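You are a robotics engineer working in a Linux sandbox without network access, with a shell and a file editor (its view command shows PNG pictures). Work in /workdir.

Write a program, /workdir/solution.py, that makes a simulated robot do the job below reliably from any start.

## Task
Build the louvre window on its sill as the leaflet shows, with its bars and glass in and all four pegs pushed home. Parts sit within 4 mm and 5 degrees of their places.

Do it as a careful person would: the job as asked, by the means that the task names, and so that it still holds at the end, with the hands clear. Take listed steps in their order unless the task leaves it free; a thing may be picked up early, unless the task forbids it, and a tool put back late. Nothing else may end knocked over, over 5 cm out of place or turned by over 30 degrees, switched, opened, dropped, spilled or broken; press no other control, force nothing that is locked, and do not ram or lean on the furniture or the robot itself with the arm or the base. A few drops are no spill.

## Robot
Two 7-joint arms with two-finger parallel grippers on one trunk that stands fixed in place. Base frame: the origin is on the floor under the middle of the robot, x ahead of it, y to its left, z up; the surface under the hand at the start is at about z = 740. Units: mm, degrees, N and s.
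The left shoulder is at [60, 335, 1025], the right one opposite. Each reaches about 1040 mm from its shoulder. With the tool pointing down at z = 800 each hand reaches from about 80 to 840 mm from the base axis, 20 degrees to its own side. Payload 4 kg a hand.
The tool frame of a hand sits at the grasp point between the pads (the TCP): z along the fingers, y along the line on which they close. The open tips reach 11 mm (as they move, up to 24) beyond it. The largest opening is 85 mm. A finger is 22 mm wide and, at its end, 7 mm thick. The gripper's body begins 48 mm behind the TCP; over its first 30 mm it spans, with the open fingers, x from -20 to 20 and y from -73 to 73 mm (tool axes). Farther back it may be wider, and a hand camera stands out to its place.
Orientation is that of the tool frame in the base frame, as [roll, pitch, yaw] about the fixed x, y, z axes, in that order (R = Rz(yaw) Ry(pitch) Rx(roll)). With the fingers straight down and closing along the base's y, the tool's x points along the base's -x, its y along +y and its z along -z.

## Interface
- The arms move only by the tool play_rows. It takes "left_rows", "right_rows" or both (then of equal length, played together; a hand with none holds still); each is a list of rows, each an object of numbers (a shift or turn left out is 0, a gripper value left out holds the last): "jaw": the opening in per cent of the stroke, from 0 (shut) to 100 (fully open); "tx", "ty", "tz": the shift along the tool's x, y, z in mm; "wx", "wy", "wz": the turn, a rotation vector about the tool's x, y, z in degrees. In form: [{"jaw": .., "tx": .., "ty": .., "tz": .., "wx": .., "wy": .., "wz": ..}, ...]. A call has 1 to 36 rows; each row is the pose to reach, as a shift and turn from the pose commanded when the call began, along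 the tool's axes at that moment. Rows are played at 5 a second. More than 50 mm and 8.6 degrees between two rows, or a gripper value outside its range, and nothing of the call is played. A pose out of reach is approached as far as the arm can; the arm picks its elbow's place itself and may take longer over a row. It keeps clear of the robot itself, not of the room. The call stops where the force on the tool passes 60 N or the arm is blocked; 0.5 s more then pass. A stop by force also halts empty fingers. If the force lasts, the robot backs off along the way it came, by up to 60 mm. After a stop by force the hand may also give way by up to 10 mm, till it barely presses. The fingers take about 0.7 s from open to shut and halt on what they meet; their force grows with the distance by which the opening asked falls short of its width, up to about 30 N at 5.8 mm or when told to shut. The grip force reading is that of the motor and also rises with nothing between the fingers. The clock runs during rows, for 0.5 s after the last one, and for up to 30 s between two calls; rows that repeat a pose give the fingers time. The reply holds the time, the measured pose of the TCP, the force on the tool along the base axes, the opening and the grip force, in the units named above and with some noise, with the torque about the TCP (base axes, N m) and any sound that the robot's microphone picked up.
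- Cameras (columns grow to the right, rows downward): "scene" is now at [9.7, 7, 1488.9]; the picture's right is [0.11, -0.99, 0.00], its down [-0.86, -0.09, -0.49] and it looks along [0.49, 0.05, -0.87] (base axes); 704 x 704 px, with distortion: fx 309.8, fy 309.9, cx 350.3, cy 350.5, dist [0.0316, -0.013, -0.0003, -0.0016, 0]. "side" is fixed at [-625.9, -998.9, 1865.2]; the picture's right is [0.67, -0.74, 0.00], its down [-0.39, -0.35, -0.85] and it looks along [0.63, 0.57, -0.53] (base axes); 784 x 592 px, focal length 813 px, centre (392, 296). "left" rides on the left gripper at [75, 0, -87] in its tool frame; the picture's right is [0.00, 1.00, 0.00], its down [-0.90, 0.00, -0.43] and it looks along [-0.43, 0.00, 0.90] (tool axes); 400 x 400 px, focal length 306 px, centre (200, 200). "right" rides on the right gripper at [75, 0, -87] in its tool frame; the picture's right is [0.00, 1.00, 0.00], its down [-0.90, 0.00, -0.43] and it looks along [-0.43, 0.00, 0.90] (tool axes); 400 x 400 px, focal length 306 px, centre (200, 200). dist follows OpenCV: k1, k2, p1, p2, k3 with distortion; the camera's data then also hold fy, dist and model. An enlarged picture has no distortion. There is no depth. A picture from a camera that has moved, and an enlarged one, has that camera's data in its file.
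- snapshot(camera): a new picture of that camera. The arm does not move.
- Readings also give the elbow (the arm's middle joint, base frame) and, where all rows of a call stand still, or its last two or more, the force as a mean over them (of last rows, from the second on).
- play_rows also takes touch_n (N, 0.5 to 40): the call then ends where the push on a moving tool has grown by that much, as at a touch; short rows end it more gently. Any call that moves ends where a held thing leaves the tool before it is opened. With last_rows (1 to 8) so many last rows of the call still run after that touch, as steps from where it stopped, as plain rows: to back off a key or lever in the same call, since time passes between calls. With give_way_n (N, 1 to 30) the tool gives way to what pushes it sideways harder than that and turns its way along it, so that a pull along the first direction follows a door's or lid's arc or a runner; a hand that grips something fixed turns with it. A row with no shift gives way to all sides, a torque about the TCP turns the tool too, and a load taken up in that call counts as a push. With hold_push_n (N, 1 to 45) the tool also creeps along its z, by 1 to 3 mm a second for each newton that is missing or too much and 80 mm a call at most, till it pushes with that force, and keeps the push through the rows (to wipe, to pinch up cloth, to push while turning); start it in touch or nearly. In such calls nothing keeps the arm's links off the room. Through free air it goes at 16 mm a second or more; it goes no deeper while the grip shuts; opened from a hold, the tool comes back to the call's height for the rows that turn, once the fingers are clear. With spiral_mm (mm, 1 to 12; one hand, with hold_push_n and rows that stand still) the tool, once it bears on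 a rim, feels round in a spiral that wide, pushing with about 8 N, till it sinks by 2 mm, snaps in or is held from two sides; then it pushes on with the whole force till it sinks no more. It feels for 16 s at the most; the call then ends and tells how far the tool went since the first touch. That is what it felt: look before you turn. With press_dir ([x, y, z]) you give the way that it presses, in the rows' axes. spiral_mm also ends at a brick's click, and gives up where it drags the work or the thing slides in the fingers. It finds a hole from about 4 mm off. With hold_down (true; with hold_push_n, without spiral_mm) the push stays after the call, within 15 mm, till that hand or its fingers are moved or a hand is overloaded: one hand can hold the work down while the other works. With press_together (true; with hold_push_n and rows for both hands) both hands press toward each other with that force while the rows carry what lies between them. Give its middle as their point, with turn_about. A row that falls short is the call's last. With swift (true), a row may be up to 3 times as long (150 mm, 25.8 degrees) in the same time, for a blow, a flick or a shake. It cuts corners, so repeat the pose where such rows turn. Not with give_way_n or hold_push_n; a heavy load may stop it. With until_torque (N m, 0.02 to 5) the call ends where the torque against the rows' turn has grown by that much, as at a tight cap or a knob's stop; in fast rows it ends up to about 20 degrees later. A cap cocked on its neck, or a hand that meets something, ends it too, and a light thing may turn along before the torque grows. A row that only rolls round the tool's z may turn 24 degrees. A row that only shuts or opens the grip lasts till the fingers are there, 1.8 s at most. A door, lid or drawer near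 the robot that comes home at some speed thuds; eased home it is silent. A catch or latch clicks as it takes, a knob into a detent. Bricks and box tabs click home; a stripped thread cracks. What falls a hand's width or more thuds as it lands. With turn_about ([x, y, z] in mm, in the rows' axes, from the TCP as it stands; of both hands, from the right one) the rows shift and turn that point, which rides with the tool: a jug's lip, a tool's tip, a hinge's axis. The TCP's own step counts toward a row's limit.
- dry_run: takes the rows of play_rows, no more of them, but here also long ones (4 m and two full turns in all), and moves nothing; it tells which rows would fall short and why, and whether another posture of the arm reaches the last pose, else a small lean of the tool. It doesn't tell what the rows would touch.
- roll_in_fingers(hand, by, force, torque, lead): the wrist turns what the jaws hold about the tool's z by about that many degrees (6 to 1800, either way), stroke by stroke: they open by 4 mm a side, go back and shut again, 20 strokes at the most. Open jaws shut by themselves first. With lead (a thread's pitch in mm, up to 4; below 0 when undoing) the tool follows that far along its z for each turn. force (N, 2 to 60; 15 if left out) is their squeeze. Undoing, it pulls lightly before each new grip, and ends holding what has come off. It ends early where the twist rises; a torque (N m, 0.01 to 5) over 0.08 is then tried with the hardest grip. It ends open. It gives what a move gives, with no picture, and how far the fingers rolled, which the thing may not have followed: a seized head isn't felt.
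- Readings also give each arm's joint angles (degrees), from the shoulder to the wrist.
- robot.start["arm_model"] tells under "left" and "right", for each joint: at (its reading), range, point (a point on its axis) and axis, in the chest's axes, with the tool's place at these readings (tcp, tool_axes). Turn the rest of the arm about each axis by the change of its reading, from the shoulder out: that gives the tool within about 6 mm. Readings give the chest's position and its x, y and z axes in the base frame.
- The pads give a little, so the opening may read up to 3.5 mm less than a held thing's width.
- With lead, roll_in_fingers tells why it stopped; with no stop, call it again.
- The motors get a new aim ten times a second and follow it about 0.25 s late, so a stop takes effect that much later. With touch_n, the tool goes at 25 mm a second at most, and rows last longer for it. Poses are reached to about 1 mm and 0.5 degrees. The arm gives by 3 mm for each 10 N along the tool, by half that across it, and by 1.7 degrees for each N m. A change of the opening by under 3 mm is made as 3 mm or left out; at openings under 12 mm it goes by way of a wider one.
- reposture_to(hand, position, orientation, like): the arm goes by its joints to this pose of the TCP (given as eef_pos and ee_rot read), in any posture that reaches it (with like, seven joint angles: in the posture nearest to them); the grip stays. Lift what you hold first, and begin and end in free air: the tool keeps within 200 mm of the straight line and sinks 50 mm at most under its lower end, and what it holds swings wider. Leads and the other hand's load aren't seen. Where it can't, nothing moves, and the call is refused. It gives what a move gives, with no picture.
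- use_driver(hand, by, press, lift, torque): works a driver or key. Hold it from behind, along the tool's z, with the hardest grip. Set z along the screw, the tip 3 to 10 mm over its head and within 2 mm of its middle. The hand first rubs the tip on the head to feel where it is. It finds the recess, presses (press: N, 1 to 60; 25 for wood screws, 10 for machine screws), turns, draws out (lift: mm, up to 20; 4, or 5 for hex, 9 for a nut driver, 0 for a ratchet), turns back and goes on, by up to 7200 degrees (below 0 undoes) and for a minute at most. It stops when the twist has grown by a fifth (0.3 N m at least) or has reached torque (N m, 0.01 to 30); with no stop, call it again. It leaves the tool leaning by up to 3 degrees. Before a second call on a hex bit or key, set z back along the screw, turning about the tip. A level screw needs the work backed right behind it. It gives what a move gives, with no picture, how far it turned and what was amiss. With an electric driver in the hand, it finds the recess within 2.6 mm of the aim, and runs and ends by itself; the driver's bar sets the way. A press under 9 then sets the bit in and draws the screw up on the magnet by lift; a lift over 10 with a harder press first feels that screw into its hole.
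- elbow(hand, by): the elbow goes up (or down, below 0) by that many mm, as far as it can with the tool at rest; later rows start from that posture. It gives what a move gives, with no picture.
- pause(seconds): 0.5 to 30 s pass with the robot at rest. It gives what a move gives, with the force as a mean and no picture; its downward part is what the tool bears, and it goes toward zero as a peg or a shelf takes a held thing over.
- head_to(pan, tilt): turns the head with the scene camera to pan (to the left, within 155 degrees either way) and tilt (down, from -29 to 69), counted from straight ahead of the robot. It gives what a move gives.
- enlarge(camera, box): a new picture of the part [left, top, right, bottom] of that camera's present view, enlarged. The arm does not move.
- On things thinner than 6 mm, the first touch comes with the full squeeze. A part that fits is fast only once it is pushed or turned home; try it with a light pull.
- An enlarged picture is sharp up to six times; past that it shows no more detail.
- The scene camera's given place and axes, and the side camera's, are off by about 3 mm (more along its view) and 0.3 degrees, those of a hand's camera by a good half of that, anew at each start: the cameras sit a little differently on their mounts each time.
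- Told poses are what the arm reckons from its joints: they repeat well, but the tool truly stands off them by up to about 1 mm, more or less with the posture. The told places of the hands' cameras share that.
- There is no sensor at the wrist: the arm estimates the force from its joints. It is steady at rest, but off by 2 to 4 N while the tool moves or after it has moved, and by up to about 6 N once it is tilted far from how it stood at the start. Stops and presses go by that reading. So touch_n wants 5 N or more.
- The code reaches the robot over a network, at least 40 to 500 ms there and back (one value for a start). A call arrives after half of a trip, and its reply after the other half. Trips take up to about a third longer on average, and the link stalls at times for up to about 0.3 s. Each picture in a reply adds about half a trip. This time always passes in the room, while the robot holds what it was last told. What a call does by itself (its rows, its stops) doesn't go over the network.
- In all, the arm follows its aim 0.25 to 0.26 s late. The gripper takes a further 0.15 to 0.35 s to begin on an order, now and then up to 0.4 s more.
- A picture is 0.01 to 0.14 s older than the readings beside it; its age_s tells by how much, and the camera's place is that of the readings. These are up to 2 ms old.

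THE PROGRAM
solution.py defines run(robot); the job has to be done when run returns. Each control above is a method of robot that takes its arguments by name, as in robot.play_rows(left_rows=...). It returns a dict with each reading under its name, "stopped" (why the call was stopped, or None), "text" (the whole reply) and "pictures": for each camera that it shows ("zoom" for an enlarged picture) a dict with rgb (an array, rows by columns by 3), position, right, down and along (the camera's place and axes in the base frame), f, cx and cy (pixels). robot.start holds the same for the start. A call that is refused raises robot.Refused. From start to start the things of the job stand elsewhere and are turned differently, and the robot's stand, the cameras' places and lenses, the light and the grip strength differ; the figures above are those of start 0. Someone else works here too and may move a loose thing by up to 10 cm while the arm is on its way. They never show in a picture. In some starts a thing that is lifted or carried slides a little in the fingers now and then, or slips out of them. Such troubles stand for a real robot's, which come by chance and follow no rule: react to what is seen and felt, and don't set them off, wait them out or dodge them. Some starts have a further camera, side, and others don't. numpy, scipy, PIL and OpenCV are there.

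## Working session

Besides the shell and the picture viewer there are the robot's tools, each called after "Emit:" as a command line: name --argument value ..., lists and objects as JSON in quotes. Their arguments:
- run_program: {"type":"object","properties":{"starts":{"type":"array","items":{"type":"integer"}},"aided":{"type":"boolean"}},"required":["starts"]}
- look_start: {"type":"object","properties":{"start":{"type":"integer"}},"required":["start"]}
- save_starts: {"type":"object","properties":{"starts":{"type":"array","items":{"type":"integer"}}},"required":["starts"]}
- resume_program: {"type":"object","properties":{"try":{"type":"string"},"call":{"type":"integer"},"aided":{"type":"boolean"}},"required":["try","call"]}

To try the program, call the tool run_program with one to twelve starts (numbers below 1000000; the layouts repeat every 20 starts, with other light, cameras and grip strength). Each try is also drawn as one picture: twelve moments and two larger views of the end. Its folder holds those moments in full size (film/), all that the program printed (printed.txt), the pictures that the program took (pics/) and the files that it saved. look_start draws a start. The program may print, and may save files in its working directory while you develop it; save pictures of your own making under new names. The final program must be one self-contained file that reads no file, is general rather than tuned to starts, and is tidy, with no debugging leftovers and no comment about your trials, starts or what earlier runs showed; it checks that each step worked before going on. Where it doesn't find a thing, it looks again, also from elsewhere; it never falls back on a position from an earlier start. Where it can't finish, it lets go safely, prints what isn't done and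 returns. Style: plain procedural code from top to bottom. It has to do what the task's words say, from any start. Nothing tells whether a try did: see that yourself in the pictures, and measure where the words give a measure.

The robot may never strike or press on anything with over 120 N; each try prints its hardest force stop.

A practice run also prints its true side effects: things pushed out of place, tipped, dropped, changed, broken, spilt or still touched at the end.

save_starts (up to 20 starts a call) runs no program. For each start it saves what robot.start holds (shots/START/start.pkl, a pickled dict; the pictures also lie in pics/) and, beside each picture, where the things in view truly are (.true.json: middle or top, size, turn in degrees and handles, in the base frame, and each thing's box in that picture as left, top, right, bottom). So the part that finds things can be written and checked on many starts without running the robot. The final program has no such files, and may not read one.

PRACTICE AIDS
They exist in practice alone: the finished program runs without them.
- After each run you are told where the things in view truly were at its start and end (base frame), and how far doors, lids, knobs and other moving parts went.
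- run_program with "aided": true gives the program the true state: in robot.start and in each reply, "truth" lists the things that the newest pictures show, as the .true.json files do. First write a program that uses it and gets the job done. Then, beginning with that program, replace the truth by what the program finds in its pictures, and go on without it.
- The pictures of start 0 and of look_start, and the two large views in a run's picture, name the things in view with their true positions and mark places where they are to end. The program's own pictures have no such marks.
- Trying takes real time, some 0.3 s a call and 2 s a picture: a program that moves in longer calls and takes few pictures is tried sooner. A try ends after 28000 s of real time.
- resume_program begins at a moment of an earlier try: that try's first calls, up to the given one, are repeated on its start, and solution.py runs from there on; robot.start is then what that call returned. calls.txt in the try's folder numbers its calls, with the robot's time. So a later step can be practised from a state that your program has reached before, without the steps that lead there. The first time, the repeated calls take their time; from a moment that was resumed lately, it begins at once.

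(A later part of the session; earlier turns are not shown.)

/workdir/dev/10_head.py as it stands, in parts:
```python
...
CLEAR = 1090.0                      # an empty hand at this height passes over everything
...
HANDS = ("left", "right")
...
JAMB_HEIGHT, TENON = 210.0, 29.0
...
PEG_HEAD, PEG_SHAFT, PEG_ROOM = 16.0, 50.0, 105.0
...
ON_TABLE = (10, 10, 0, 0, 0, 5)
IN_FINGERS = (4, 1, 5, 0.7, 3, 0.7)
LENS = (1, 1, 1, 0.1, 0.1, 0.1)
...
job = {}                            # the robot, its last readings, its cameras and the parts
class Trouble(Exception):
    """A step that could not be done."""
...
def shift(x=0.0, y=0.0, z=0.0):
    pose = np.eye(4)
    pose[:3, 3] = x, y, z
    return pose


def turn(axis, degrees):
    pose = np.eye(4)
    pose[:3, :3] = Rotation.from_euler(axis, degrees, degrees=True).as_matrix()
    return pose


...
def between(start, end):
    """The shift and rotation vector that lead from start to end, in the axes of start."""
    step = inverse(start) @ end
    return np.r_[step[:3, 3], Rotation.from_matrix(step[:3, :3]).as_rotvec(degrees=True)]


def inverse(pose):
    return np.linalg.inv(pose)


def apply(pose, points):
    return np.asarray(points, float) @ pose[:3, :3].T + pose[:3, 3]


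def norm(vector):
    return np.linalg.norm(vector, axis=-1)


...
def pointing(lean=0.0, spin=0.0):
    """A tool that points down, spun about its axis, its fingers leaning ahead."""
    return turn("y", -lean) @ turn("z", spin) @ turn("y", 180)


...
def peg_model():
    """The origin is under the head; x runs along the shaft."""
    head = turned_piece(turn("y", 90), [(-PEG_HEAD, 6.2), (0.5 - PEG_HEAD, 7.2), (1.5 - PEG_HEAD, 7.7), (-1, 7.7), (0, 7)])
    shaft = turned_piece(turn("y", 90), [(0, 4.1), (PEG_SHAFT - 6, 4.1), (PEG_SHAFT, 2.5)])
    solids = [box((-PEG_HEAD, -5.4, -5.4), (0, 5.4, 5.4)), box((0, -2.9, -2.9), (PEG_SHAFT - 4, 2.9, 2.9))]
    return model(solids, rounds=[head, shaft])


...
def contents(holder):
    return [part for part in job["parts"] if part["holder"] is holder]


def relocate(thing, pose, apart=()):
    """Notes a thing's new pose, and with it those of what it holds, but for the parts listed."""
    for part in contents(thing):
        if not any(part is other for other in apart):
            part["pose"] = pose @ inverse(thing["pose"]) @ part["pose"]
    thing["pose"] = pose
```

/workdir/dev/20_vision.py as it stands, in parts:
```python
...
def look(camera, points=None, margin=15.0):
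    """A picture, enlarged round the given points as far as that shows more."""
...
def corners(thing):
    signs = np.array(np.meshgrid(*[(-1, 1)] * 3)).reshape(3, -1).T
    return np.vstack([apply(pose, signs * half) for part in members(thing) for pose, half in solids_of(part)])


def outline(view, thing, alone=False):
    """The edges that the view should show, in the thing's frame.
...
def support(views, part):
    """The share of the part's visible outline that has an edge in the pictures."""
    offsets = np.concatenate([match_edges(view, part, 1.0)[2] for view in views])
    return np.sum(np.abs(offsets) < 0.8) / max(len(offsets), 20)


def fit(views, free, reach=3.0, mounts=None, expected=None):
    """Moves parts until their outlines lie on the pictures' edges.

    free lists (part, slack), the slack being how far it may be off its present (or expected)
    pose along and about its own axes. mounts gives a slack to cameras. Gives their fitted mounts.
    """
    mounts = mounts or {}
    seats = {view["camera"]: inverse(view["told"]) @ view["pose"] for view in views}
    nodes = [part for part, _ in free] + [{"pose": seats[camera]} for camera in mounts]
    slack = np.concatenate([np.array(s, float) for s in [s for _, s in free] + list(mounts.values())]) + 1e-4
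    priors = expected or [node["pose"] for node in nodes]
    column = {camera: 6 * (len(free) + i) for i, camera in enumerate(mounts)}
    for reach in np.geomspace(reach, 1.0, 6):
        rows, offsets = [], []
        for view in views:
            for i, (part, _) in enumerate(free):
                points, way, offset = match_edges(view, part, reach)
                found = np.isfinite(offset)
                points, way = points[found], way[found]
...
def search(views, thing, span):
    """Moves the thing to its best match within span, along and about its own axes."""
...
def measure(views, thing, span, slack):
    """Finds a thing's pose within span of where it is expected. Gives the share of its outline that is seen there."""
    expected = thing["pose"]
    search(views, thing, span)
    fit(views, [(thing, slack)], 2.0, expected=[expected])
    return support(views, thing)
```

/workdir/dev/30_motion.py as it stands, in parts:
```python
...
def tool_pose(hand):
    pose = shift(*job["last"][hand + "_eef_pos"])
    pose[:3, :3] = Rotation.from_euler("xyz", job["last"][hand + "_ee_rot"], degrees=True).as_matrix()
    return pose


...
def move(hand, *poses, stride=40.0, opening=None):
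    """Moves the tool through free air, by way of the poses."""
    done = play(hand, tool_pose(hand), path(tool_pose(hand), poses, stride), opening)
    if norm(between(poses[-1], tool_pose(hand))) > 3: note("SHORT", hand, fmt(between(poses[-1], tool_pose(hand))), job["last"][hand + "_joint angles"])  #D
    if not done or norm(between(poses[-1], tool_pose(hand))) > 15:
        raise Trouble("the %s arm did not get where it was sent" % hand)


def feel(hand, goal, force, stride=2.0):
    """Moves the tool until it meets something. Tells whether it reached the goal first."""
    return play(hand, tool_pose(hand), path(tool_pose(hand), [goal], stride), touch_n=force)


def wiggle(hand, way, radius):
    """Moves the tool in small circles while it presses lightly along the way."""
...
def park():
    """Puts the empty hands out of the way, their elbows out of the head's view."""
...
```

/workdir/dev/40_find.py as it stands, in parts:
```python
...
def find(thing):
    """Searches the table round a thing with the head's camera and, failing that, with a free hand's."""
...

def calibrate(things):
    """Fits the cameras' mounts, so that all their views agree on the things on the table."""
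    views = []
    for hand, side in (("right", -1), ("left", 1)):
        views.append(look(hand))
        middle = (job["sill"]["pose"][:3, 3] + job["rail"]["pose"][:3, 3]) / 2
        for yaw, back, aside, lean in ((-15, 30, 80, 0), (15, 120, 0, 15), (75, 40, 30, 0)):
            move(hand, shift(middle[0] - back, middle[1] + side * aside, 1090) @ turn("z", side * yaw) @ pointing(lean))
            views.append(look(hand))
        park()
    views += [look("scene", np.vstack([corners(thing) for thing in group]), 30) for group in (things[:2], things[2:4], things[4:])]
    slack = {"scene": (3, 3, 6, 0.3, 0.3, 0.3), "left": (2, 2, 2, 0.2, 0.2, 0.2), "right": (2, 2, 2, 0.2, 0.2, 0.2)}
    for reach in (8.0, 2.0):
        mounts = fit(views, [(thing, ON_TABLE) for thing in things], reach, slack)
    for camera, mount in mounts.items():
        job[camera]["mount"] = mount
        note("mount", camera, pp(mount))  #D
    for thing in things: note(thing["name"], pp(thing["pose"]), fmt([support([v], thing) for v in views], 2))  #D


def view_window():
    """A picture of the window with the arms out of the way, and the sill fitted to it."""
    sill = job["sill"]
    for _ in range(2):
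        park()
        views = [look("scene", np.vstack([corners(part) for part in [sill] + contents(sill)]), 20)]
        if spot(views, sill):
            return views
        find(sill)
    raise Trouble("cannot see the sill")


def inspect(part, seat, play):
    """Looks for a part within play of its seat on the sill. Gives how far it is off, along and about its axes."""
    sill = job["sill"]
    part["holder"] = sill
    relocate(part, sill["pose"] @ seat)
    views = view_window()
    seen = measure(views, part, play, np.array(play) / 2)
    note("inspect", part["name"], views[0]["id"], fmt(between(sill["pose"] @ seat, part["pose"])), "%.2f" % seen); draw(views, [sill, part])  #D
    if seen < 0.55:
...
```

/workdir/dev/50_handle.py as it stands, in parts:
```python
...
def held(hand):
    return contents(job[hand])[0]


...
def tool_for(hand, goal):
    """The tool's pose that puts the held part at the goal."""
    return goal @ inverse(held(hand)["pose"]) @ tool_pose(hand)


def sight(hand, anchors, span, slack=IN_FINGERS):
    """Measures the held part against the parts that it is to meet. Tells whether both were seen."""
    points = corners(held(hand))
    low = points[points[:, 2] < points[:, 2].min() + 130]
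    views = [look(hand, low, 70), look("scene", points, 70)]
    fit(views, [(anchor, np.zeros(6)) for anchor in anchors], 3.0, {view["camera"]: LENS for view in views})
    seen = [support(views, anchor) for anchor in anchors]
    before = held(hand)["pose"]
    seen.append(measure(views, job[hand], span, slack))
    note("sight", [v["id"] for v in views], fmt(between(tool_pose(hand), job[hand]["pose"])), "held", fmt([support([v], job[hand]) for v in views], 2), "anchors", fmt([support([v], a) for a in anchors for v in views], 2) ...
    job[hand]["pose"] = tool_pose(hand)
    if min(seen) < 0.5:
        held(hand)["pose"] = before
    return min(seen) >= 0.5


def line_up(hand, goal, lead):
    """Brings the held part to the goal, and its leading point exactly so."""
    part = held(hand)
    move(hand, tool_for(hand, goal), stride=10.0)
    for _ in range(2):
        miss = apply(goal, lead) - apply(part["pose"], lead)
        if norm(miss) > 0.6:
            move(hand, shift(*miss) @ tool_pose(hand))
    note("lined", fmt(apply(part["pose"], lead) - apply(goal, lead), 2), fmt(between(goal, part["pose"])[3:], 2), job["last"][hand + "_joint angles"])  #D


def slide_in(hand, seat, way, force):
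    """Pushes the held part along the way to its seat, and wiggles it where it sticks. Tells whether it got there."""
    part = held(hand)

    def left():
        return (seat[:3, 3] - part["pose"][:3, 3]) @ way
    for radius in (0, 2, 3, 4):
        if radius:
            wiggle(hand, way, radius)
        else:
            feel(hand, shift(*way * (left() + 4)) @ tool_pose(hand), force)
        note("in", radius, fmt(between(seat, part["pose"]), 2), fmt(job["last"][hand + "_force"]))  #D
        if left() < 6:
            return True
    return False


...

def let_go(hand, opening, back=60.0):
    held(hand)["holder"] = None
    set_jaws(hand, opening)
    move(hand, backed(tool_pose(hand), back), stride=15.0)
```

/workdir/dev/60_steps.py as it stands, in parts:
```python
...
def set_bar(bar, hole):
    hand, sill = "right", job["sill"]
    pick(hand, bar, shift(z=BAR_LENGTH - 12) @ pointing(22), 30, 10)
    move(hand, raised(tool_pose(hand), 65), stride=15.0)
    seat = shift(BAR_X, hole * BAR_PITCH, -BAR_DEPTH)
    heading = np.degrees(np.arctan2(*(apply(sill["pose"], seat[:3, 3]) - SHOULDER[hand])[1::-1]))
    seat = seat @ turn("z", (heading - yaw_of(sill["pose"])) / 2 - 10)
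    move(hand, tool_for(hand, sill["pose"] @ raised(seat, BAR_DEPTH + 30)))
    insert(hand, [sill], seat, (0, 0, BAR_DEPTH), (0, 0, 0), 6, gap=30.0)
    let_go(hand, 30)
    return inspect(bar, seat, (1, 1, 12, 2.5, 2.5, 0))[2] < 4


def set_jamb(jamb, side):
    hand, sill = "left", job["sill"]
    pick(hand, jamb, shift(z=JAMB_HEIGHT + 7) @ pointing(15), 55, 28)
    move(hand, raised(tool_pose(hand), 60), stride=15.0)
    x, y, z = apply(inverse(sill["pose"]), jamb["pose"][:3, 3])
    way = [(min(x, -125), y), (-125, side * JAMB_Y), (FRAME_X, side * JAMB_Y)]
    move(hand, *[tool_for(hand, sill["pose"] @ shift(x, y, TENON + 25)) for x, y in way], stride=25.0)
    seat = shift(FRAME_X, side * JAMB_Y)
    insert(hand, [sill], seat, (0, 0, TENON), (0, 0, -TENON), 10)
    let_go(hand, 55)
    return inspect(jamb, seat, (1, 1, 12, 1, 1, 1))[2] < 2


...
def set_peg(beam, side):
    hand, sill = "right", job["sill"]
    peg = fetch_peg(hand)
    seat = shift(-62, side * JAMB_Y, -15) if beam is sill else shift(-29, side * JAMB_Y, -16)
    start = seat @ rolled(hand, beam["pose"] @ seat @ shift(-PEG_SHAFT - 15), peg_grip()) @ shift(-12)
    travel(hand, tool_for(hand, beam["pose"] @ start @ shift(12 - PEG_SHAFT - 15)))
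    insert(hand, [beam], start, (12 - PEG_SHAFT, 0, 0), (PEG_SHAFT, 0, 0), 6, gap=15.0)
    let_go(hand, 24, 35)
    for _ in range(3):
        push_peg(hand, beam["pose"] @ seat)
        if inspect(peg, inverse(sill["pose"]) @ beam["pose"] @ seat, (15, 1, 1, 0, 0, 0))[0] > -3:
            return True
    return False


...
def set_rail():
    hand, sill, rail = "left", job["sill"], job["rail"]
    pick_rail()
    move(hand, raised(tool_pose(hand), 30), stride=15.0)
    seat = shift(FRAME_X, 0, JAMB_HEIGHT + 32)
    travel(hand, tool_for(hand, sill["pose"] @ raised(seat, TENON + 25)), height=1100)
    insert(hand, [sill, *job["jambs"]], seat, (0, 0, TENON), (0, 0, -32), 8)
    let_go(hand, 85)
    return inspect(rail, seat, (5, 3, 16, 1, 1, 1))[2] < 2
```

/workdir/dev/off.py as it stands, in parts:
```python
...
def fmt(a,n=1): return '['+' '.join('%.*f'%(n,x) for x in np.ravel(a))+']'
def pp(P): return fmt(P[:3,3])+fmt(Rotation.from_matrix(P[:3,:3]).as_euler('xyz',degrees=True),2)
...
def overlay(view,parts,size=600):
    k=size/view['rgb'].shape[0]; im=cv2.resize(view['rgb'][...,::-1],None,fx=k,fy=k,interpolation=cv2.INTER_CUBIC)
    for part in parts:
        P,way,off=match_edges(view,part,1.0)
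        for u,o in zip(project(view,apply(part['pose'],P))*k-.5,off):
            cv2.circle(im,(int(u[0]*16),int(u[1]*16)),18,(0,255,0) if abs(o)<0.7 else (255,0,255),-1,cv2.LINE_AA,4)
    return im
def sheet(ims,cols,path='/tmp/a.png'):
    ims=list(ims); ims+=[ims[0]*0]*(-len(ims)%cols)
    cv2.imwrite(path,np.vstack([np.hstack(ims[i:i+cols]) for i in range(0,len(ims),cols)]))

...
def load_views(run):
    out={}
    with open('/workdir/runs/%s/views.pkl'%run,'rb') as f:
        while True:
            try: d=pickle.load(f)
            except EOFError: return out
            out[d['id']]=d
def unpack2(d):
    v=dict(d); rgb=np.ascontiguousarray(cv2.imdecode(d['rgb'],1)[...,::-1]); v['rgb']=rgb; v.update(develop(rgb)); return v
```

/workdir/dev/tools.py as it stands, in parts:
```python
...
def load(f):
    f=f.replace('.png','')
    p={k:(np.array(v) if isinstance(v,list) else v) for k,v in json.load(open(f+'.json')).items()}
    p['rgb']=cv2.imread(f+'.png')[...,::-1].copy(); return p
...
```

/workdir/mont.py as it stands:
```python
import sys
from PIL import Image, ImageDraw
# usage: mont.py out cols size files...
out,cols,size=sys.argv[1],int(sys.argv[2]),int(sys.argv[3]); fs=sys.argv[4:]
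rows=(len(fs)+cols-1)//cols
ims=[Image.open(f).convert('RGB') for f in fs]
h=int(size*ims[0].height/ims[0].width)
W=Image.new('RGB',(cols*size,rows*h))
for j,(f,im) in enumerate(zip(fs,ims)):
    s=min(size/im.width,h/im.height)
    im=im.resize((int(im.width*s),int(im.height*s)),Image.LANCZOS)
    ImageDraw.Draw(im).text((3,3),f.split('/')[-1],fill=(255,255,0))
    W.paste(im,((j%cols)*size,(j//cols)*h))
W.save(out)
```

```bash
cd /workdir && cut -c1-260 runs/014_start24/log.txt | head -60; echo ......; grep -n "SAVE left_sill" runs/014_start22/log.txt; sed -n '/SAVE left_jamb/,$p' runs/014_start22/log.txt | cut -c1-230 | head -70
```

```text
3 spot sill [3] [566.0 47.5 780.0][-0.00 0.00 8.04] [16.0 17.5 -0.0 -0.0 0.0 8.0] 0.77
4 spot sill [4] [566.2 47.5 780.0][0.00 0.00 8.04] [0.2 0.0 -0.0 0.0 0.0 0.0] 0.79
5 spot head rail [5] [404.5 65.8 772.0][-0.00 -0.00 -5.07] [-45.5 35.8 -0.0 -0.0 -0.0 -5.1] 0.83
6 spot head rail [6] [404.6 66.0 772.0][-0.00 -0.00 -5.05] [0.1 0.1 -0.0 -0.0 0.0 0.0] 0.86
7 spot bar rack [7] [463.1 -227.8 780.0][-0.00 0.00 0.30] [-56.9 -7.8 -0.0 -0.0 0.0 0.3] 0.90
8 spot bar rack [8] [463.3 -227.8 780.0][-0.00 0.00 0.31] [0.1 -0.0 -0.0 -0.0 -0.0 0.0] 0.95
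9 spot peg block [9] [636.0 -297.8 777.0][-0.00 0.00 1.82] [116.0 42.2 0.0 -0.0 0.0 1.8] 0.90
10 spot peg block [10] [636.3 -297.7 777.0][0.00 0.00 1.77] [0.3 0.1 -0.0 0.0 0.0 -0.0] 0.92
11 spot jamb stand [11] [527.7 314.4 780.0][0.00 0.00 -0.89] [7.7 14.4 0.0 0.0 0.0 -0.9] 0.73
12 spot jamb stand [12] [528.7 314.3 780.0][0.00 0.00 -1.07] [1.0 -0.1 -0.0 0.0 -0.0 -0.2] 0.80
31 mount scene [2.0 6.3 -5.4][0.55 -0.27 -0.04]
31 mount left [-0.2 0.8 -3.9][0.21 0.26 -0.08]
31 mount right [0.8 1.6 1.2][0.26 -0.05 -0.08]
31 sill [569.2 48.7 780.0][-0.00 -0.00 7.90] [0.33 0.60 0.60 0.59 0.50 0.59 0.59 0.60 0.83 1.00 0.56]
31 head rail [405.3 68.9 772.0][-0.00 -0.00 -5.12] [0.00 0.65 0.60 0.61 0.61 0.72 0.61 0.62 0.99 0.70 1.00]
31 bar rack [464.2 -227.2 780.0][-0.00 -0.00 0.38] [0.61 0.21 0.25 0.20 0.00 0.21 0.07 0.00 0.00 0.95 0.00]
31 peg block [638.4 -297.4 777.0][-0.00 0.00 1.62] [0.62 0.42 0.36 0.48 0.00 0.10 0.00 0.00 0.00 0.63 0.00]
31 jamb stand [529.5 318.7 780.0][0.00 -0.00 -0.68] [0.00 0.12 0.29 0.00 0.18 0.34 0.45 0.37 0.99 0.00 1.00]
32 spot rack of glass [32] [535.4 441.0 750.0][-0.00 -0.00 3.71] [-14.6 -9.0 -0.0 -0.0 -0.0 3.7] 0.86
33 spot rack of glass [33] [536.5 441.2 750.0][-0.00 -0.00 3.67] [1.1 0.1 0.0 -0.0 -0.0 -0.0] 0.97
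33 ==== SAVE bar_1 call 33
35 spot bar rack [35] [464.7 -219.1 780.0][-0.00 -0.00 0.45] [0.6 8.1 0.0 -0.0 -0.0 0.1] 0.99
37 grip bar [-0.3 -0.1 -0.4 -0.0 0.1 -0.3] [-26.2, -5.6, -48.4, 125.5, 6.4, 38.1, 153.7]
43 sight [42, 43] [-0.0 0.3 2.0 -0.0 0.3 0.0] held [1.00 0.15] anchors [0.70 0.99] [0.91 0.60] ['[0.1 0.0 0.1]', '[0.2 -0.3 0.5]']
46 lined [0.40 -0.49 0.40] [-0.26 0.05 0.15] [29.9, 44.9, -46.2, 58.1, 48.6, 74.5, 125.9]
47    > play_rows ('r', '[543.9 135.0 1021.8]', '[0.6 -0.5 0.1]', 10.1) stopped in row 8 (right hand): TOUCH
48 in 0 [0.28 0.25 27.30 -0.26 0.05 0.15] [0.8 0.0 -0.2]
49 in 2 [0.74 -0.05 27.21 -0.26 -0.15 0.05] [0.2 -0.4 5.0]
50 in 3 [1.04 -0.45 26.81 -0.26 -0.15 0.05] [-0.4 1.1 4.5]
51 in 4 [0.75 -0.70 26.41 -0.26 -0.05 0.05] [0.5 0.2 3.5]
52 SHORT right [2.0 1.0 3.4 0.2 0.1 -0.2] [30.9, 44.0, -45.5, 55.1, 47.2, 77.0, 127.9]
54 sight [53, 54] [0.3 -0.1 2.1 -0.2 0.3 0.1] held [0.95 0.19] anchors [0.68 0.98] [0.90 0.59] ['[-0.0 0.0 0.1]', '[0.2 -0.3 0.4]']
57 lined [0.80 0.38 -0.39] [0.36 0.22 0.14] [29.6, 44.3, -45.3, 58.6, 47.4, 73.6, 126.4]
58    > play_rows ('r', '[545.5 132.2 1020.9]', '[0.0 0.6 -0.2]', 10.1) stopped in row 9 (right hand): TOUCH
59 in 0 [0.86 0.13 24.31 0.45 0.22 0.07] [-0.1 0.6 -0.6]
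60 in 2 [2.47 -0.34 24.22 0.36 -0.19 -0.36] [-0.1 1.9 3.7]
61 in 3 [2.75 -0.11 23.93 0.46 -0.29 -0.32] [1.4 -0.1 4.8]
62 in 4 [2.14 -0.04 23.42 0.36 -0.19 -0.36] [-0.1 0.5 4.5]
63 SHORT right [2.4 0.1 4.5 -0.0 0.2 -0.3] [31.1, 43.5, -44.4, 55.5, 46.4, 76.4, 128.3]
65 sight [64, 65] [0.1 0.2 -4.8 0.1 -1.1 -0.0] held [0.99 0.15] anchors [0.67 0.97] [0.90 0.59] ['[-0.0 -0.0 0.1]', '[0.2 -0.3 0.5]']
67 lined [-0.13 0.41 -0.26] [-0.13 -0.16 -0.21] [30.7, 44.7, -43.9, 57.7, 46.5, 74.1, 126.6]
68    > play_rows ('r', '[544.2 134.0 1020.0]', '[0.6 0.6 -1.0]', 9.4) stopped in row 8 (right hand): TOUCH
69 in 0 [-0.12 0.04 27.84 -0.13 -0.16 -0.21] [0.6 0.4 -1.4]
70 in 2 [1.21 0.71 27.75 0.06 -0.46 -0.33] [-0.2 -0.6 4.4]
71 in 3 [1.06 0.09 27.55 -0.22 -0.46 -0.34] [0.0 0.8 4.8]
72 in 4 [0.38 -0.06 27.54 -0.13 -0.36 -0.31] [1.1 -0.5 4.1]
73 SHORT right [1.6 0.7 5.7 -0.1 0.1 -0.2] [31.5, 44.3, -43.5, 54.0, 45.1, 76.9, 129.5]
75 sight [74, 75] [0.1 -0.1 -6.4 0.1 -0.8 -0.1] held [0.97 0.19] anchors [0.71 0.99] [0.91 0.59] ['[0.0 0.2 0.2]', '[0.2 -0.3 0.5]']
78 lined [0.30 0.47 0.39] [0.29 0.31 0.21] [30.4, 45.6, -43.3, 56.1, 44.9, 74.3, 128.9]
79    > play_rows ('r', '[549.3 134.4 1019.1]', '[1.2 0.7 -0.9]', 9.4) stopped in row 6 (right hand): TOUCH
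80 in 0 [0.98 0.92 32.98 0.38 0.21 0.25] [0.9 0.5 -1.4]
81 in 2 [1.57 0.81 32.97 0.29 0.01 0.31] [0.0 -0.6 5.3]
82 in 3 [1.02 0.33 32.67 0.29 0.11 0.31] [1.6 0.7 3.6]
83 in 4 [1.60 0.93 32.26 0.29 -0.09 0.31] [1.1 -0.8 6.7]
84 SHORT right [2.1 -0.4 6.0 0.3 0.1 0.1] [31.8, 44.9, -42.4, 53.4, 44.1, 77.0, 129.8]
86 sight [85, 86] [-0.7 -0.0 -0.5 -0.1 1.6 0.1] held [1.00 0.18] anchors [0.72 0.97] [0.90 0.61] ['[0.0 0.0 0.1]', '[0.2 -0.3 0.5]']
89 lined [0.35 0.20 0.44] [0.26 0.40 -0.26] [30.9, 44.5, -41.8, 58.3, 45.1, 72.2, 127.2]
90    > play_rows ('r', '[549.2 133.5 1018.6]', '[1.0 2.0 0.4]', 9.4) stopped in row 4 (right hand): TOUCH
91 in 0 [0.67 -0.00 33.24 0.35 0.30 -0.32] [1.0 2.1 0.3]
92 in 2 [1.28 -0.40 33.12 0.16 0.10 -0.29] [-0.9 0.8 5.3]
......
83:162 ==== SAVE left_sill_peg call 162
126 ==== SAVE left_jamb call 126
128 spot jamb stand [128] [578.5 309.2 780.0][0.00 -0.00 10.85] [-0.1 -0.8 -0.0 -0.0 -0.0 0.0] 0.97
130 grip jamb [-0.2 -0.4 0.2 0.1 0.1 0.2] [4.0, 14.1, -3.5, 101.8, 7.0, 50.1, 158.2]
136 sight [135, 136] [1.0 -0.4 0.3 -0.3 -0.4 -0.4] held [0.84 0.95] anchors [1.00 1.00] [1.00 0.91] ['[0.3 0.0 0.3]', '[0.0 0.0 -0.1]']
139 lined [0.01 0.04 -0.52] [0.21 -0.15 0.04] [11.4, 15.1, -15.4, 94.3, 13.5, 58.5, 143.8]
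140 in 0 [-0.09 -0.37 -0.52 0.21 -0.15 0.14] [-2.1 3.3 3.7]
142 SHORT left [1.0 -0.5 3.3 -0.0 0.0 -0.0] [10.7, 14.3, -16.2, 91.3, 12.9, 62.4, 144.7]
144 spot sill [144] [552.9 40.8 780.0][-0.00 0.00 5.14] [-0.1 0.1 -0.0 0.0 0.0 0.0] 1.00
144 inspect jamb 144 [0.0 -0.2 -1.2 -0.0 0.3 -0.1] 0.89
144 ==== SAVE right_jamb call 144
146 spot jamb stand [146] [578.6 308.8 780.0][0.00 -0.00 10.79] [-0.0 -0.4 -0.0 0.0 0.0 -0.1] 1.00
148 grip jamb [0.4 0.4 -0.2 -0.3 -0.3 -0.3] [-1.8, 28.7, -7.7, 79.9, 9.5, 57.2, 160.3]
154 sight [153, 154] [-2.9 -0.7 4.3 -0.2 0.4 0.2] held [0.84 0.93] anchors [0.99 1.00] [1.00 0.90] ['[0.7 0.2 0.8]', '[-0.0 0.0 -0.1]']
157 lined [-0.29 0.15 -0.72] [0.27 -0.09 0.16] [37.5, 42.2, -27.0, 52.7, 32.0, 81.5, 114.3]
158 in 0 [0.05 -0.29 -2.82 0.27 -0.09 0.16] [1.6 0.8 -0.4]
162 spot sill [162] [553.0 40.8 780.0][-0.00 0.00 5.12] [0.1 -0.0 -0.0 0.0 0.0 -0.0] 0.99
162 inspect jamb 162 [-0.1 -0.2 -0.9 0.1 0.2 -0.1] 0.90
162 ==== SAVE left_sill_peg call 162
163 spot head rail [163] [383.9 75.1 772.0][-0.00 0.00 -8.66] [0.0 -0.1 -0.0 -0.0 -0.0 0.0] 0.99
164 spot head rail [164] [383.9 75.2 772.0][-0.00 0.00 -8.66] [-0.0 0.1 -0.0 -0.0 0.0 0.0] 1.00
166 spot head rail [166] [384.6 74.4 772.0][-0.00 0.00 -8.68] [0.8 -0.7 -0.0 0.0 0.0 -0.0] 0.97
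168 grip head rail [0.6 0.0 -0.4 -0.0 -0.1 -0.1] [37.5, 38.9, -1.0, 112.7, 1.5, 28.5, 59.0]
171    > play_rows ('l', '[349.9 71.2 766.3]', '[-0.5 -0.1 -2.6]', 57.9) stopped in row 8 (left hand): TOUCH
176 spot head rail [176] [350.1 72.2 771.9][-0.10 -0.00 5.06] [0.5 0.7 -0.0 -0.0 0.0 0.0] 0.99
177 spot head rail [177] [350.0 72.2 771.9][-0.10 -0.00 5.08] [-0.0 0.0 -0.0 -0.0 0.0 0.0] 1.00
179 spot peg block [179] [532.4 -376.1 777.0][-0.00 -0.00 24.71] [1.0 1.2 -0.0 -0.0 0.0 0.1] 0.98
181 grip peg [-0.5 0.3 -0.6 -0.3 -0.1 -0.1] [-63.3, 74.8, -81.7, 112.2, 84.2, 63.7, 156.4]
182 aside [0.0 0.0 0.0] roll 0
187 sight [186, 187] [-0.5 0.9 -1.1 -0.1 0.5 -0.1] held [0.96 0.00] anchors [0.50 1.00] [0.80 0.96] ['[-0.4 -0.1 0.0]', '[-0.0 0.0 -0.0]']
190 lined [0.15 0.38 0.23] [-0.19 0.02 -0.24] [37.2, 61.8, -48.6, 80.3, 66.2, 61.5, 81.3]
191    > play_rows ('r', '[419.4 168.9 776.9]', '[1.3 -0.5 -1.3]', 14.4) stopped in row 11 (right hand): TOUCH
192 in 0 [-28.65 0.91 0.42 -0.19 0.12 -0.24] [1.8 -0.5 -1.3]
193 in 2 [-24.31 1.69 -0.65 -0.19 0.32 -0.04] [-6.2 -2.7 0.9]
194    > play_rows ('r', '[425.9 170.2 776.5]', '[-6.7 -1.9 1.5]', 14.4) 
194 in 3 [-22.08 1.69 -0.12 -0.19 0.22 -0.04] [-6.7 -1.9 1.5]
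195 in 4 [-18.74 2.09 0.19 -0.09 0.22 0.18] [-5.4 -1.0 1.7]
196 SHORT right [-10.5 -2.8 1.6 0.1 -0.7 0.7] [37.3, 60.9, -47.5, 81.6, 66.3, 60.4, 80.0]
198 sight [197, 198] [-0.3 0.4 -0.1 -0.1 2.1 -0.1] held [0.97 0.00] anchors [0.39 0.54] [0.51 0.97] ['[-0.0 -0.1 0.0]', '[0.0 -0.2 0.0]']
199    > play_rows ('r', '[405.7 164.5 776.3]', '[6.8 -3.6 0.8]', 14.4) 
200 SHORT right [6.0 0.8 -0.7 0.0 0.4 -0.2] [38.9, 60.9, -46.8, 81.8, 66.9, 60.6, 78.6]
201 lined [-2.09 -0.08 -1.55] [-0.53 0.95 -0.23] [38.4, 61.1, -46.9, 81.3, 66.5, 60.7, 79.7]
202    > play_rows ('r', '[406.9 166.8 776.5]', '[-0.4 -3.2 -0.7]', 14.7) stopped in row 3 (right hand): TOUCH
203 in 0 [-41.05 0.14 -0.08 -0.24 0.85 -0.44] [-0.8 -4.6 -1.2]
204 in 2 [-36.60 2.36 -0.15 -0.44 1.05 0.00] [-4.6 -3.9 -0.5]
205 in 3 [-32.58 3.23 0.19 -0.34 0.95 0.03] [-5.3 -4.0 0.5]
206 in 4 [-29.21 3.83 1.22 -0.25 0.85 0.26] [-5.9 -2.6 2.0]
207 SHORT right [-4.0 -1.1 1.6 -0.1 -0.5 -0.0] [39.4, 59.6, -44.8, 83.6, 67.1, 58.4, 77.5]
209 sight [208, 209] [-0.6 0.3 -0.0 -0.1 1.6 -0.1] held [0.97 0.00] anchors [0.48 0.60] [0.56 0.97] ['[0.1 0.2 -0.1]', '[-0.0 0.2 -0.0]']
211 lined [-0.07 -0.16 0.41] [0.07 0.26 0.12] [39.7, 59.5, -44.2, 83.5, 67.8, 58.3, 77.1]
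212    > play_rows ('r', '[406.8 166.1 777.0]', '[-1.1 0.4 -0.6]', 14.4) stopped in row 4 (right hand): TOUCH
213 in 0 [-40.64 0.15 0.83 0.07 0.26 0.22] [-0.6 0.5 -0.5]
214 in 2 [-40.18 0.41 -0.27 -0.02 0.56 0.29] [-6.5 -0.2 0.2]
215 in 3 [-38.69 0.18 -0.37 -0.02 0.56 0.29] [-5.8 -0.1 -1.4]
216 in 4 [-36.45 0.41 0.16 0.07 0.46 0.32] [-6.5 -1.4 -0.2]
217 SHORT right [-9.5 -1.8 2.2 -0.1 -0.4 0.3] [40.5, 58.7, -42.6, 84.3, 67.5, 57.2, 76.1]
219 sight [218, 219] [-0.0 -0.2 -0.6 0.0 1.8 0.1] held [1.00 0.00] anchors [0.45 0.40] [0.55 1.00] ['[-0.1 0.2 -0.1]', '[0.0 -0.1 0.0]']
222 lined [-0.71 -0.48 -0.25] [-0.70 -0.13 -0.82] [42.4, 58.9, -41.3, 83.8, 68.3, 58.1, 74.4]
223    > play_rows ('r', '[405.3 167.0 774.1]', '[2.0 0.9 -2.1]', 14.4) stopped in row 4 (right hand): TOUCH
224 in 0 [-42.17 0.50 -1.54 -0.80 0.07 -0.66] [2.0 0.9 -2.1]
225 in 2 [-40.55 1.26 -2.24 -0.89 0.37 -0.59] [-5.7 -2.8 -1.0]
226 in 3 [-37.48 1.75 -2.01 -0.80 0.27 -0.46] [-5.0 -2.9 -0.1]
227    > play_rows ('r', '[412.5 169.5 774.6]', '[-7.0 -2.8 0.3]', 14.4) 
227 in 4 [-34.83 2.38 -1.14 -0.80 0.37 -0.56] [-7.0 -2.8 0.3]
228 SHORT right [-8.8 -2.3 2.5 -0.1 -0.5 0.2] [42.2, 57.7, -40.1, 85.8, 68.6, 55.7, 73.7]
230 sight [229, 230] [0.1 -0.0 -0.4 -0.0 1.4 -0.0] held [0.99 0.00] anchors [0.45 0.15] [0.54 0.99] ['[0.0 0.1 -0.0]', '[0.0 -0.2 0.0]']
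232    > play_rows ('r', '[403.6 165.3 775.1]', '[0.2 -7.4 0.4]', 14.7) 
233    > play_rows ('r', '[403.6 166.7 774.8]', '[-1.3 -8.3 0.4]', 14.7) 
233 lined [-1.05 -0.41 -0.30] [-0.61 -0.14 -0.77] [43.7, 58.1, -39.2, 84.9, 68.9, 56.7, 72.7]
234    > play_rows ('r', '[410.5 170.1 773.9]', '[2.9 0.5 -2.4]', 14.7) stopped in row 7 (right hand): TOUCH
235 in 0 [-36.96 3.28 -1.49 -0.23 0.05 -0.22] [2.0 -2.5 -2.0]
```

```bash
cd /workdir/runs/014_start22 && python ../../mont.py /tmp/m.png 3 600 ov0186.jpg ov0187.jpg ov0197.jpg ov0208.jpg ov0229.jpg ov0179.jpg; grep -n "mount\|^31" log.txt | head -12
```

```text
11:31 mount scene [-1.2 0.7 -0.3][-0.19 0.01 -0.10]
12:31 mount left [0.2 0.3 -1.8][-0.04 0.59 -0.05]
13:31 mount right [1.3 2.3 2.2][0.12 -0.33 0.10]
14:31 sill [552.9 40.8 780.0][-0.00 0.00 5.12] [0.75 0.88 0.91 0.83 0.77 0.77 0.90 0.78 1.00 1.00 1.00]
15:31 head rail [383.9 75.2 772.0][-0.00 0.00 -8.71] [0.00 0.93 0.89 0.90 0.95 0.90 0.87 0.86 1.00 0.00 1.00]
16:31 bar rack [568.6 -207.9 780.0][-0.00 0.00 -2.04] [0.89 0.75 0.81 0.80 0.00 0.96 0.83 0.00 0.99 0.98 0.00]
17:31 peg block [532.0 -377.6 777.0][-0.00 -0.00 24.63] [0.87 0.00 0.93 0.56 0.00 0.00 0.00 0.00 0.00 0.98 0.00]
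18:31 jamb stand [578.5 310.0 780.0][0.00 -0.00 10.82] [0.00 0.87 0.86 0.00 0.47 0.71 0.76 0.47 0.93 0.00 0.95]
```

View /tmp/m.png

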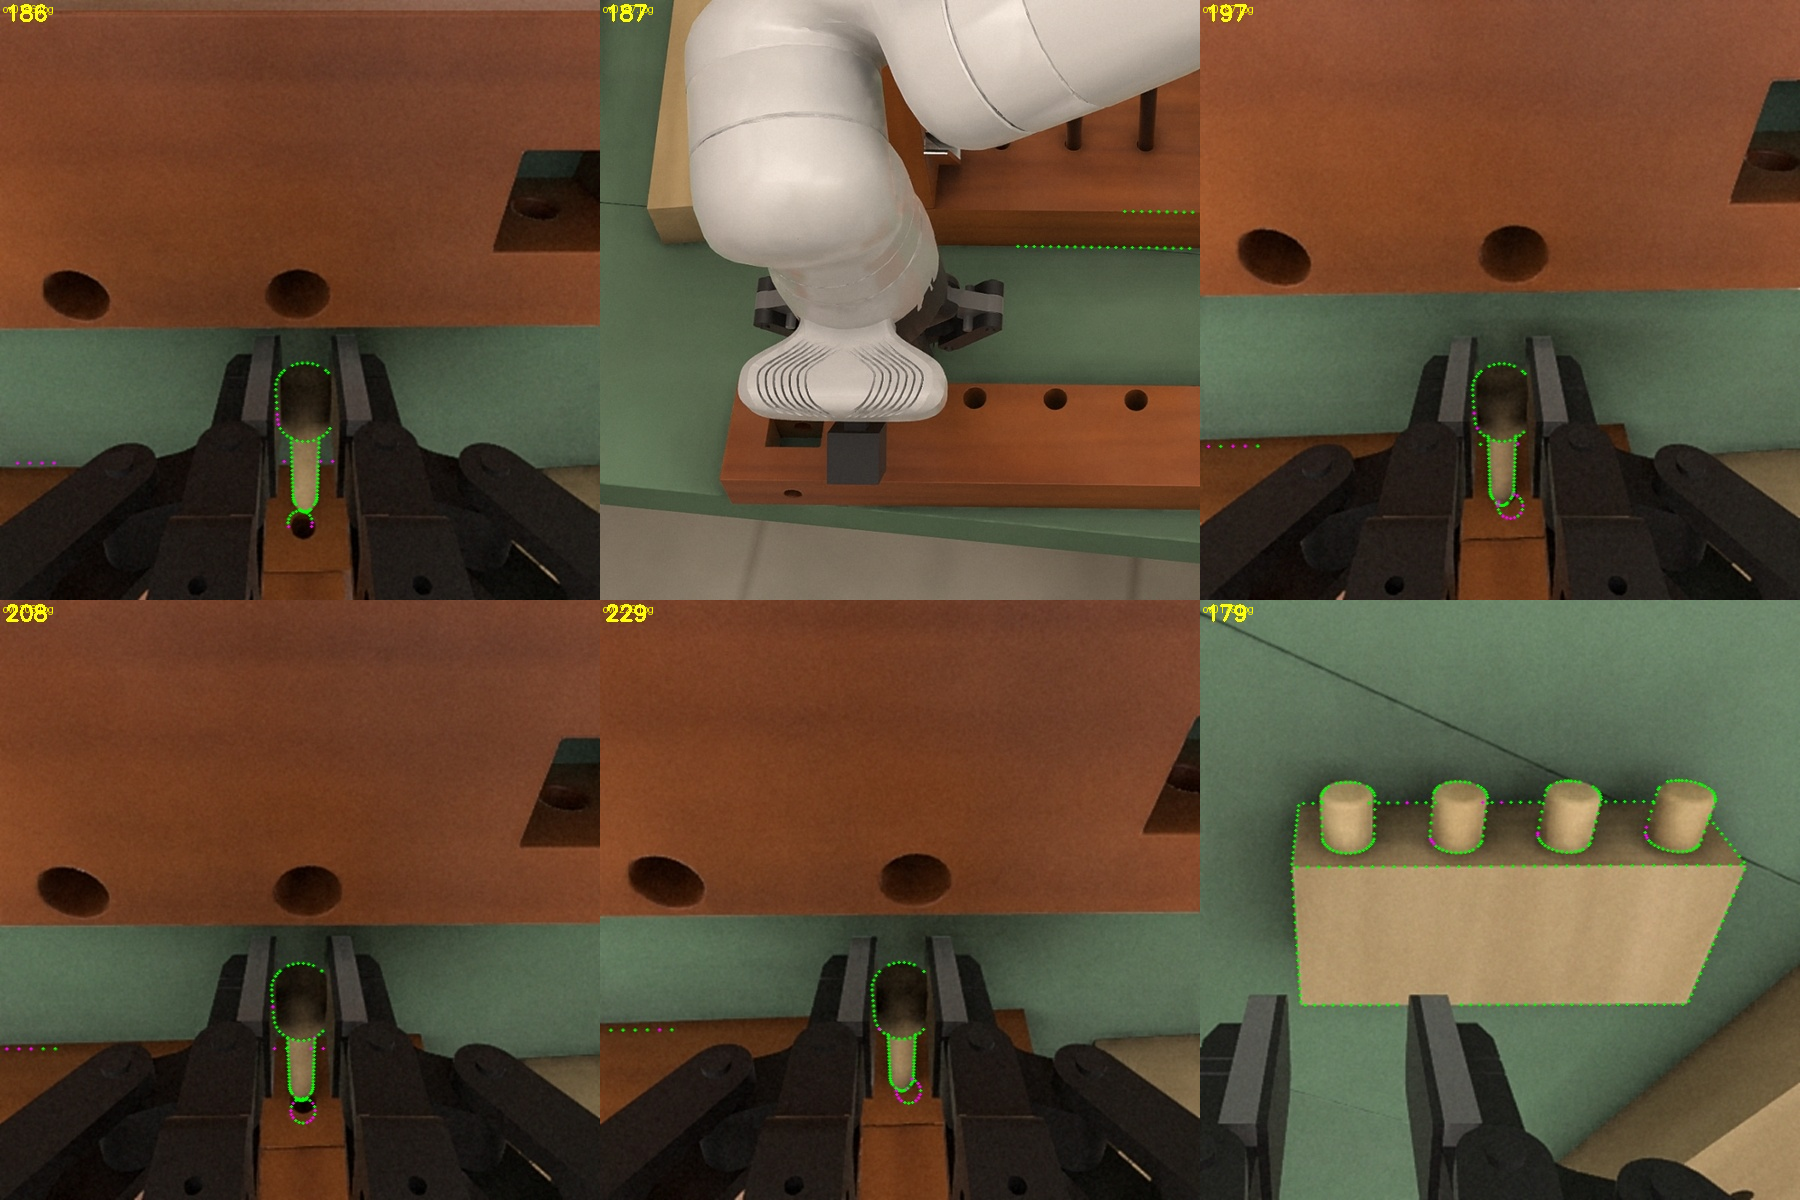

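```bash
cd /workdir/dev && python - <<'E'
def sub(f,a,b):
    s=open(f).read(); assert s.count(a)==1,(f,a,s.count(a)); open(f,'w').write(s.replace(a,b))
sub('20_vision.py','priors = expected or [node["pose"] for node in nodes]','priors = (expected or [part["pose"] for part, _ in free]) + [job[camera]["mount"] for camera in mounts]')
open('20_vision.py','a').write('''

def align(view, anchor, span):
    """Roughly corrects a view's pose, so that it shows the anchor where that is known to be."""
    pose = anchor["pose"]
    if len(outline(view, anchor)) >= 15:
        search([view], anchor, span)
        view["pose"] = pose @ inverse(anchor["pose"]) @ view["pose"]
        relocate(anchor, pose)
''')
s=open('40_find.py').read()
a=s.index('def calibrate'); b=s.index('def view_window')
s=s[:a]+'''def calibrate(things):
    """Fits the cameras' mounts, so that all their views agree on the things on the table."""
    sill, rail = things[:2]
    for _ in range(3):
        close = []
        middle = (sill["pose"][:3, 3] + rail["pose"][:3, 3]) / 2
        for hand, side in (("right", -1), ("left", 1)):
            close.append(look(hand))
            for yaw, back, aside, lean in ((-15, 30, 80, 0), (15, 120, 0, 15), (75, 40, 30, 0)):
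                move(hand, shift(middle[0] - back, middle[1] + side * aside, CLEAR) @ turn("z", side * yaw) @ pointing(lean))
                close.append(look(hand))
            park()
        far = [look("scene", np.vstack([corners(thing) for thing in group]), 30) for group in (things[:2], things[2:4], things[4:])]
        if fit_mounts(close, far, things):
            return
        for thing in things:
            find(thing)
    raise Trouble("the cameras do not agree on where the things are")


def fit_mounts(close, far, things):
    """Places the things by the hands' views, and the head's camera by the things. Tells whether the views then agree."""
    free = [(thing, ON_TABLE) for thing in things]
    slack = {hand: (2, 2, 2, 0.2, 0.2, 0.2) for hand in HANDS}
    for thing in things:
        search(close, thing, (25, 25, 0, 0, 0, 2))
    fit(close, free, 6.0, slack)
    align(far[0], things[0], (25, 25, 0, 0, 0, 2))
    for view in far:
        view["pose"] = far[0]["pose"]
    for reach in (5.0, 2.0):
        mounts = fit(close + far, free, reach, {"scene": (3, 3, 6, 0.3, 0.3, 0.3), **slack})
    agreement = [support(views, thing) for views in (close[:4], close[4:], far) for thing in things[:2]]
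    for camera, mount in mounts.items(): note("mount", camera, pp(mount))  #D
    for thing in things: note(thing["name"], pp(thing["pose"]), fmt([support([v], thing) for v in close + far], 2))  #D
    note("agreement", fmt(agreement, 2))  #D
    if min(agreement) > 0.7:
        for camera, mount in mounts.items():
            job[camera]["mount"] = mount
    return min(agreement) > 0.7


'''+s[b:]
open('40_find.py','w').write(s)
E
cat >> off.py <<'E'
def note(*a): print(*a)
def draw(*a): pass
def restore(run,name,d=None):
    job.clear(); job.update(pickle.load(open('/workdir/runs/%s/job_%s.pkl'%(run,name),'rb')))
    if d:
        for p,(n,P) in zip(job['parts'],d['parts']): p['pose']=P
E
cat > /tmp/c.py <<'E'
exec(open('/workdir/dev/off.py').read())
for run in('014_start24','014_start22'):
    V=load_views(run); ids=[i for i in sorted(V) if 13<=i<=31]; print(ids)
    restore(run,'bar_1',V[13])
    for c in('scene','left','right'): job[c]['mount']=np.eye(4)
    vs=[unpack2(V[i]) for i in ids]
    things=[job['parts'][i] for i in range(5)]
    t=time.time(); print(fit_mounts(vs[:8],vs[8:],things),time.time()-t)
E
python /tmp/c.py
```

```text
[13, 15, 17, 19, 21, 23, 25, 27, 29, 30, 31]
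mount scene [-3.9 -0.1 -3.0][0.19 -0.36 0.09]
mount left [0.6 -0.1 -4.0][0.11 0.18 -0.09]
mount right [0.6 1.0 0.9][0.19 -0.06 -0.07]
sill [568.0 56.6 780.0][0.00 -0.00 7.92] [0.74 0.84 0.90 0.83 0.67 0.85 0.91 0.85 1.00 1.00 1.00]
head rail [405.7 76.5 772.0][-0.00 -0.00 -5.15] [0.00 0.91 0.93 0.93 0.79 0.94 0.88 0.97 1.00 0.70 1.00]
bar rack [463.9 -219.0 780.0][-0.00 -0.00 0.43] [0.96 0.74 0.84 0.90 0.00 0.76 0.62 0.00 0.00 0.99 0.00]
peg block [637.8 -288.8 777.0][-0.00 -0.00 1.59] [0.64 0.76 0.72 0.79 0.00 0.55 0.00 0.00 0.00 0.90 0.00]
jamb stand [529.5 325.7 780.0][0.00 0.00 -0.87] [0.00 0.71 0.68 0.00 0.64 0.66 0.74 0.87 0.86 0.00 0.96]
agreement [0.86 0.92 0.84 0.91 1.00 1.00]
True 3.769726276397705
[13, 15, 17, 19, 21, 23, 25, 27, 29, 30, 31]
mount scene [-1.2 0.8 -0.3][-0.18 0.02 -0.09]
mount left [0.6 0.2 -1.6][-0.05 0.53 -0.06]
mount right [1.1 2.0 2.1][0.08 -0.30 0.11]
sill [552.9 40.7 780.0][-0.00 0.00 5.11] [0.65 0.88 0.90 0.77 0.73 0.75 0.91 0.78 1.00 1.00 1.00]
head rail [383.9 75.2 772.0][-0.00 0.00 -8.71] [0.00 0.92 0.89 0.88 0.89 0.92 0.89 0.85 1.00 0.00 1.00]
bar rack [568.6 -207.9 780.0][0.00 -0.00 -2.04] [0.87 0.72 0.80 0.76 0.00 0.96 0.73 0.00 0.99 0.97 0.00]
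peg block [532.0 -377.6 777.0][-0.00 -0.00 24.67] [0.85 0.00 0.93 0.57 0.00 0.00 0.00 0.00 0.00 0.98 0.00]
jamb stand [578.4 309.9 780.0][0.00 0.00 10.81] [0.00 0.86 0.79 0.00 0.47 0.68 0.73 0.40 0.95 0.00 0.96]
agreement [0.85 0.90 0.81 0.89 1.00 1.00]
True 3.7767183780670166
```

```bash
cd /workdir/dev && python - <<'E'
s=open('50_handle.py').read()
a=s.index('def sight'); b=s.index('def line_up')
s=s[:a]+'''def sight(hand, anchors, margin, span):
    """Measures the held part against the parts that it is to meet. Tells whether both were seen."""
    part = held(hand)
    before, points = part["pose"], corners(part)
    views = [look(hand, points[points[:, 2] < points[:, 2].min() + 130], margin), look("scene", points, 70)]
    for view in views:
        align(view, anchors[0], (3, 3, 3, 0, 0, 0))
    fit(views, [(anchor, np.zeros(6)) for anchor in anchors], 1.5, {view["camera"]: LENS for view in views})
    seen = min(support(views, anchors[0]), measure(views, job[hand], span, IN_FINGERS)) > 0.55
    note("sight", [v["id"] for v in views], fmt(between(tool_pose(hand), job[hand]["pose"])), "held", fmt([support([v], job[hand]) for v in views], 2), "anchors", fmt([support([v], a) for a in anchors for v in views], 2), seen, [fmt(apply(v["pose"] @ inverse(v["told"] @ job[v["camera"]]["mount"]), points.mean(0)) - points.mean(0), 1) for v in views]); draw(views, [job[hand]] + anchors)  #D
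    job[hand]["pose"] = tool_pose(hand)
    if not seen:
        part["pose"] = before
    return seen


'''+s[b:]
a=s.index('def slide_in'); b=s.index('def let_go')
s=s[:a]+'''def slide_in(hand, seat, way, force, circles):
    """Pushes the held part along the way to its seat; where it sticks, with circles of these radii. Tells whether it got there."""
    part = held(hand)

    def left():
        note("in", fmt(between(seat, part["pose"]), 2), fmt(job["last"][hand + "_force"]))  #D
        return (seat[:3, 3] - part["pose"][:3, 3]) @ way
    feel(hand, shift(*way * (left() + 4)) @ tool_pose(hand), force)
    for radius in circles:
        if left() < 6:
            break
        wiggle(hand, way, radius)
    return left() < 6


def insert(hand, anchors, seat, entry, lead, force, gap=25.0, circles=()):
    """Puts the held part into its seat on the first of the anchors.

    entry leads from the seat to where the part just meets the mouth, in the part's frame.
    lead is the point that goes in first. Before each go it is measured, gap mm from the mouth.
    """
    entry = np.array(entry, float)
    out = entry / norm(entry)
    for attempt in range(5):
        goal = anchors[0]["pose"] @ seat
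        move(hand, tool_for(hand, goal @ shift(*entry + gap * out)), stride=15.0)
        if not sight(hand, anchors, gap + 20, np.array([10, 2, 20, 1, 5, 1]) * (1.5 if attempt else 1)):
            continue
        line_up(hand, goal @ shift(*entry + 5 * out), lead)
        way = -goal[:3, :3] @ out
        if slide_in(hand, goal, way, force, circles):
            return
        depth = (held(hand)["pose"][:3, 3] - apply(goal, entry)) @ way
        move(hand, shift(*-way * (depth + 8)) @ tool_pose(hand), stride=3.0)
    raise Trouble("the %s does not go in" % held(hand)["name"])


'''+s[b:]
open('50_handle.py','w').write(s)
def sub(f,a,b):
    s=open(f).read(); assert s.count(a)==1,(f,a,s.count(a)); open(f,'w').write(s.replace(a,b))
sub('60_steps.py','(0, 0, -32), 8)','(0, 0, -32), 8, circles=(3, 4, 2, 5))')
sub('60_steps.py','(0, 0, 0), 6, gap=30.0)','(0, 0, 0), 9, gap=30.0)')
sub('60_steps.py','(0, 0, -TENON), 10)','(0, 0, -TENON), 12)')
sub('60_steps.py','6, gap=15.0)','7, gap=20.0)')
sub('60_steps.py','shift(12 - PEG_SHAFT - 15)','shift(12 - PEG_SHAFT - 20)')
sub('60_steps.py','seat @ shift(-PEG_SHAFT - 15)','seat @ shift(-PEG_SHAFT - 20)')
E
cat > /tmp/c.py <<'E'
exec(open('/workdir/dev/off.py').read())
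ims=[]
for run,nm,ids in(('014_start22','trouble',(186,)),('011_start21','pegs',(8,27)),('013_start21','rail',(28,48))):
  V=load_views(run)
  for i in ids:
    restore(run,nm,V[i]); v=unpack2(V[i]); beam=job['rail'] if nm=='rail' else job['sill']
    tool=v['tool']['right']; peg=min((p for p in job['parts'] if p['name']=='peg'),key=lambda p:norm(p['pose'][:3,3]-tool[:3,3])); peg['model']=peg_model()
    for p in contents(job['right']): p['holder']=None
    peg['holder']=job['right']; job['right']['pose']=tool
    mouth=apply(peg['pose'],(65,0,0)); P0=v['pose']
    align(v,beam,(3,3,3,0,0,0)); a=apply(v['pose']@inverse(P0),mouth)-mouth
    fit([v],[(beam,np.zeros(6))],1.5,{'right':LENS}); b=apply(v['pose']@inverse(P0),mouth)-mouth
    s=measure([v],job['right'],(10,2,20,1,5,1),IN_FINGERS)
    print(i,fmt(a),fmt(b),'%.2f'%support([v],beam),fmt(between(tool,job['right']['pose'])),'%.2f'%s,len(outline(v,beam)))
    im=overlay(v,[beam,job['right']],1200); ims.append(im[600:1200,300:900])
sheet(ims,3)
E
python /tmp/c.py
```

```text
186 [-2.0 -1.5 -1.1] [-0.1 -0.4 -0.2] 0.50 [-0.5 0.9 -0.9 -0.1 0.5 -0.1] 0.95 20
8 [-3.0 0.7 0.8] [-0.1 0.5 -0.3] 0.85 [-0.5 0.6 -0.9 -0.0 0.6 0.2] 0.99 18
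27 [-1.9 0.7 0.2] [-0.2 0.6 -0.4] 0.80 [-0.5 0.5 -0.9 -0.0 0.8 0.2] 1.00 17
28 [-2.6 0.4 1.3] [-0.1 0.6 -0.1] 1.00 [-2.0 0.7 -0.4 -0.1 1.9 -0.2] 0.99 20
48 [-0.0 0.0 0.0] [0.1 0.5 0.2] 0.65 [-0.6 -0.1 -1.4 0.1 0.5 0.2] 0.97 13
```

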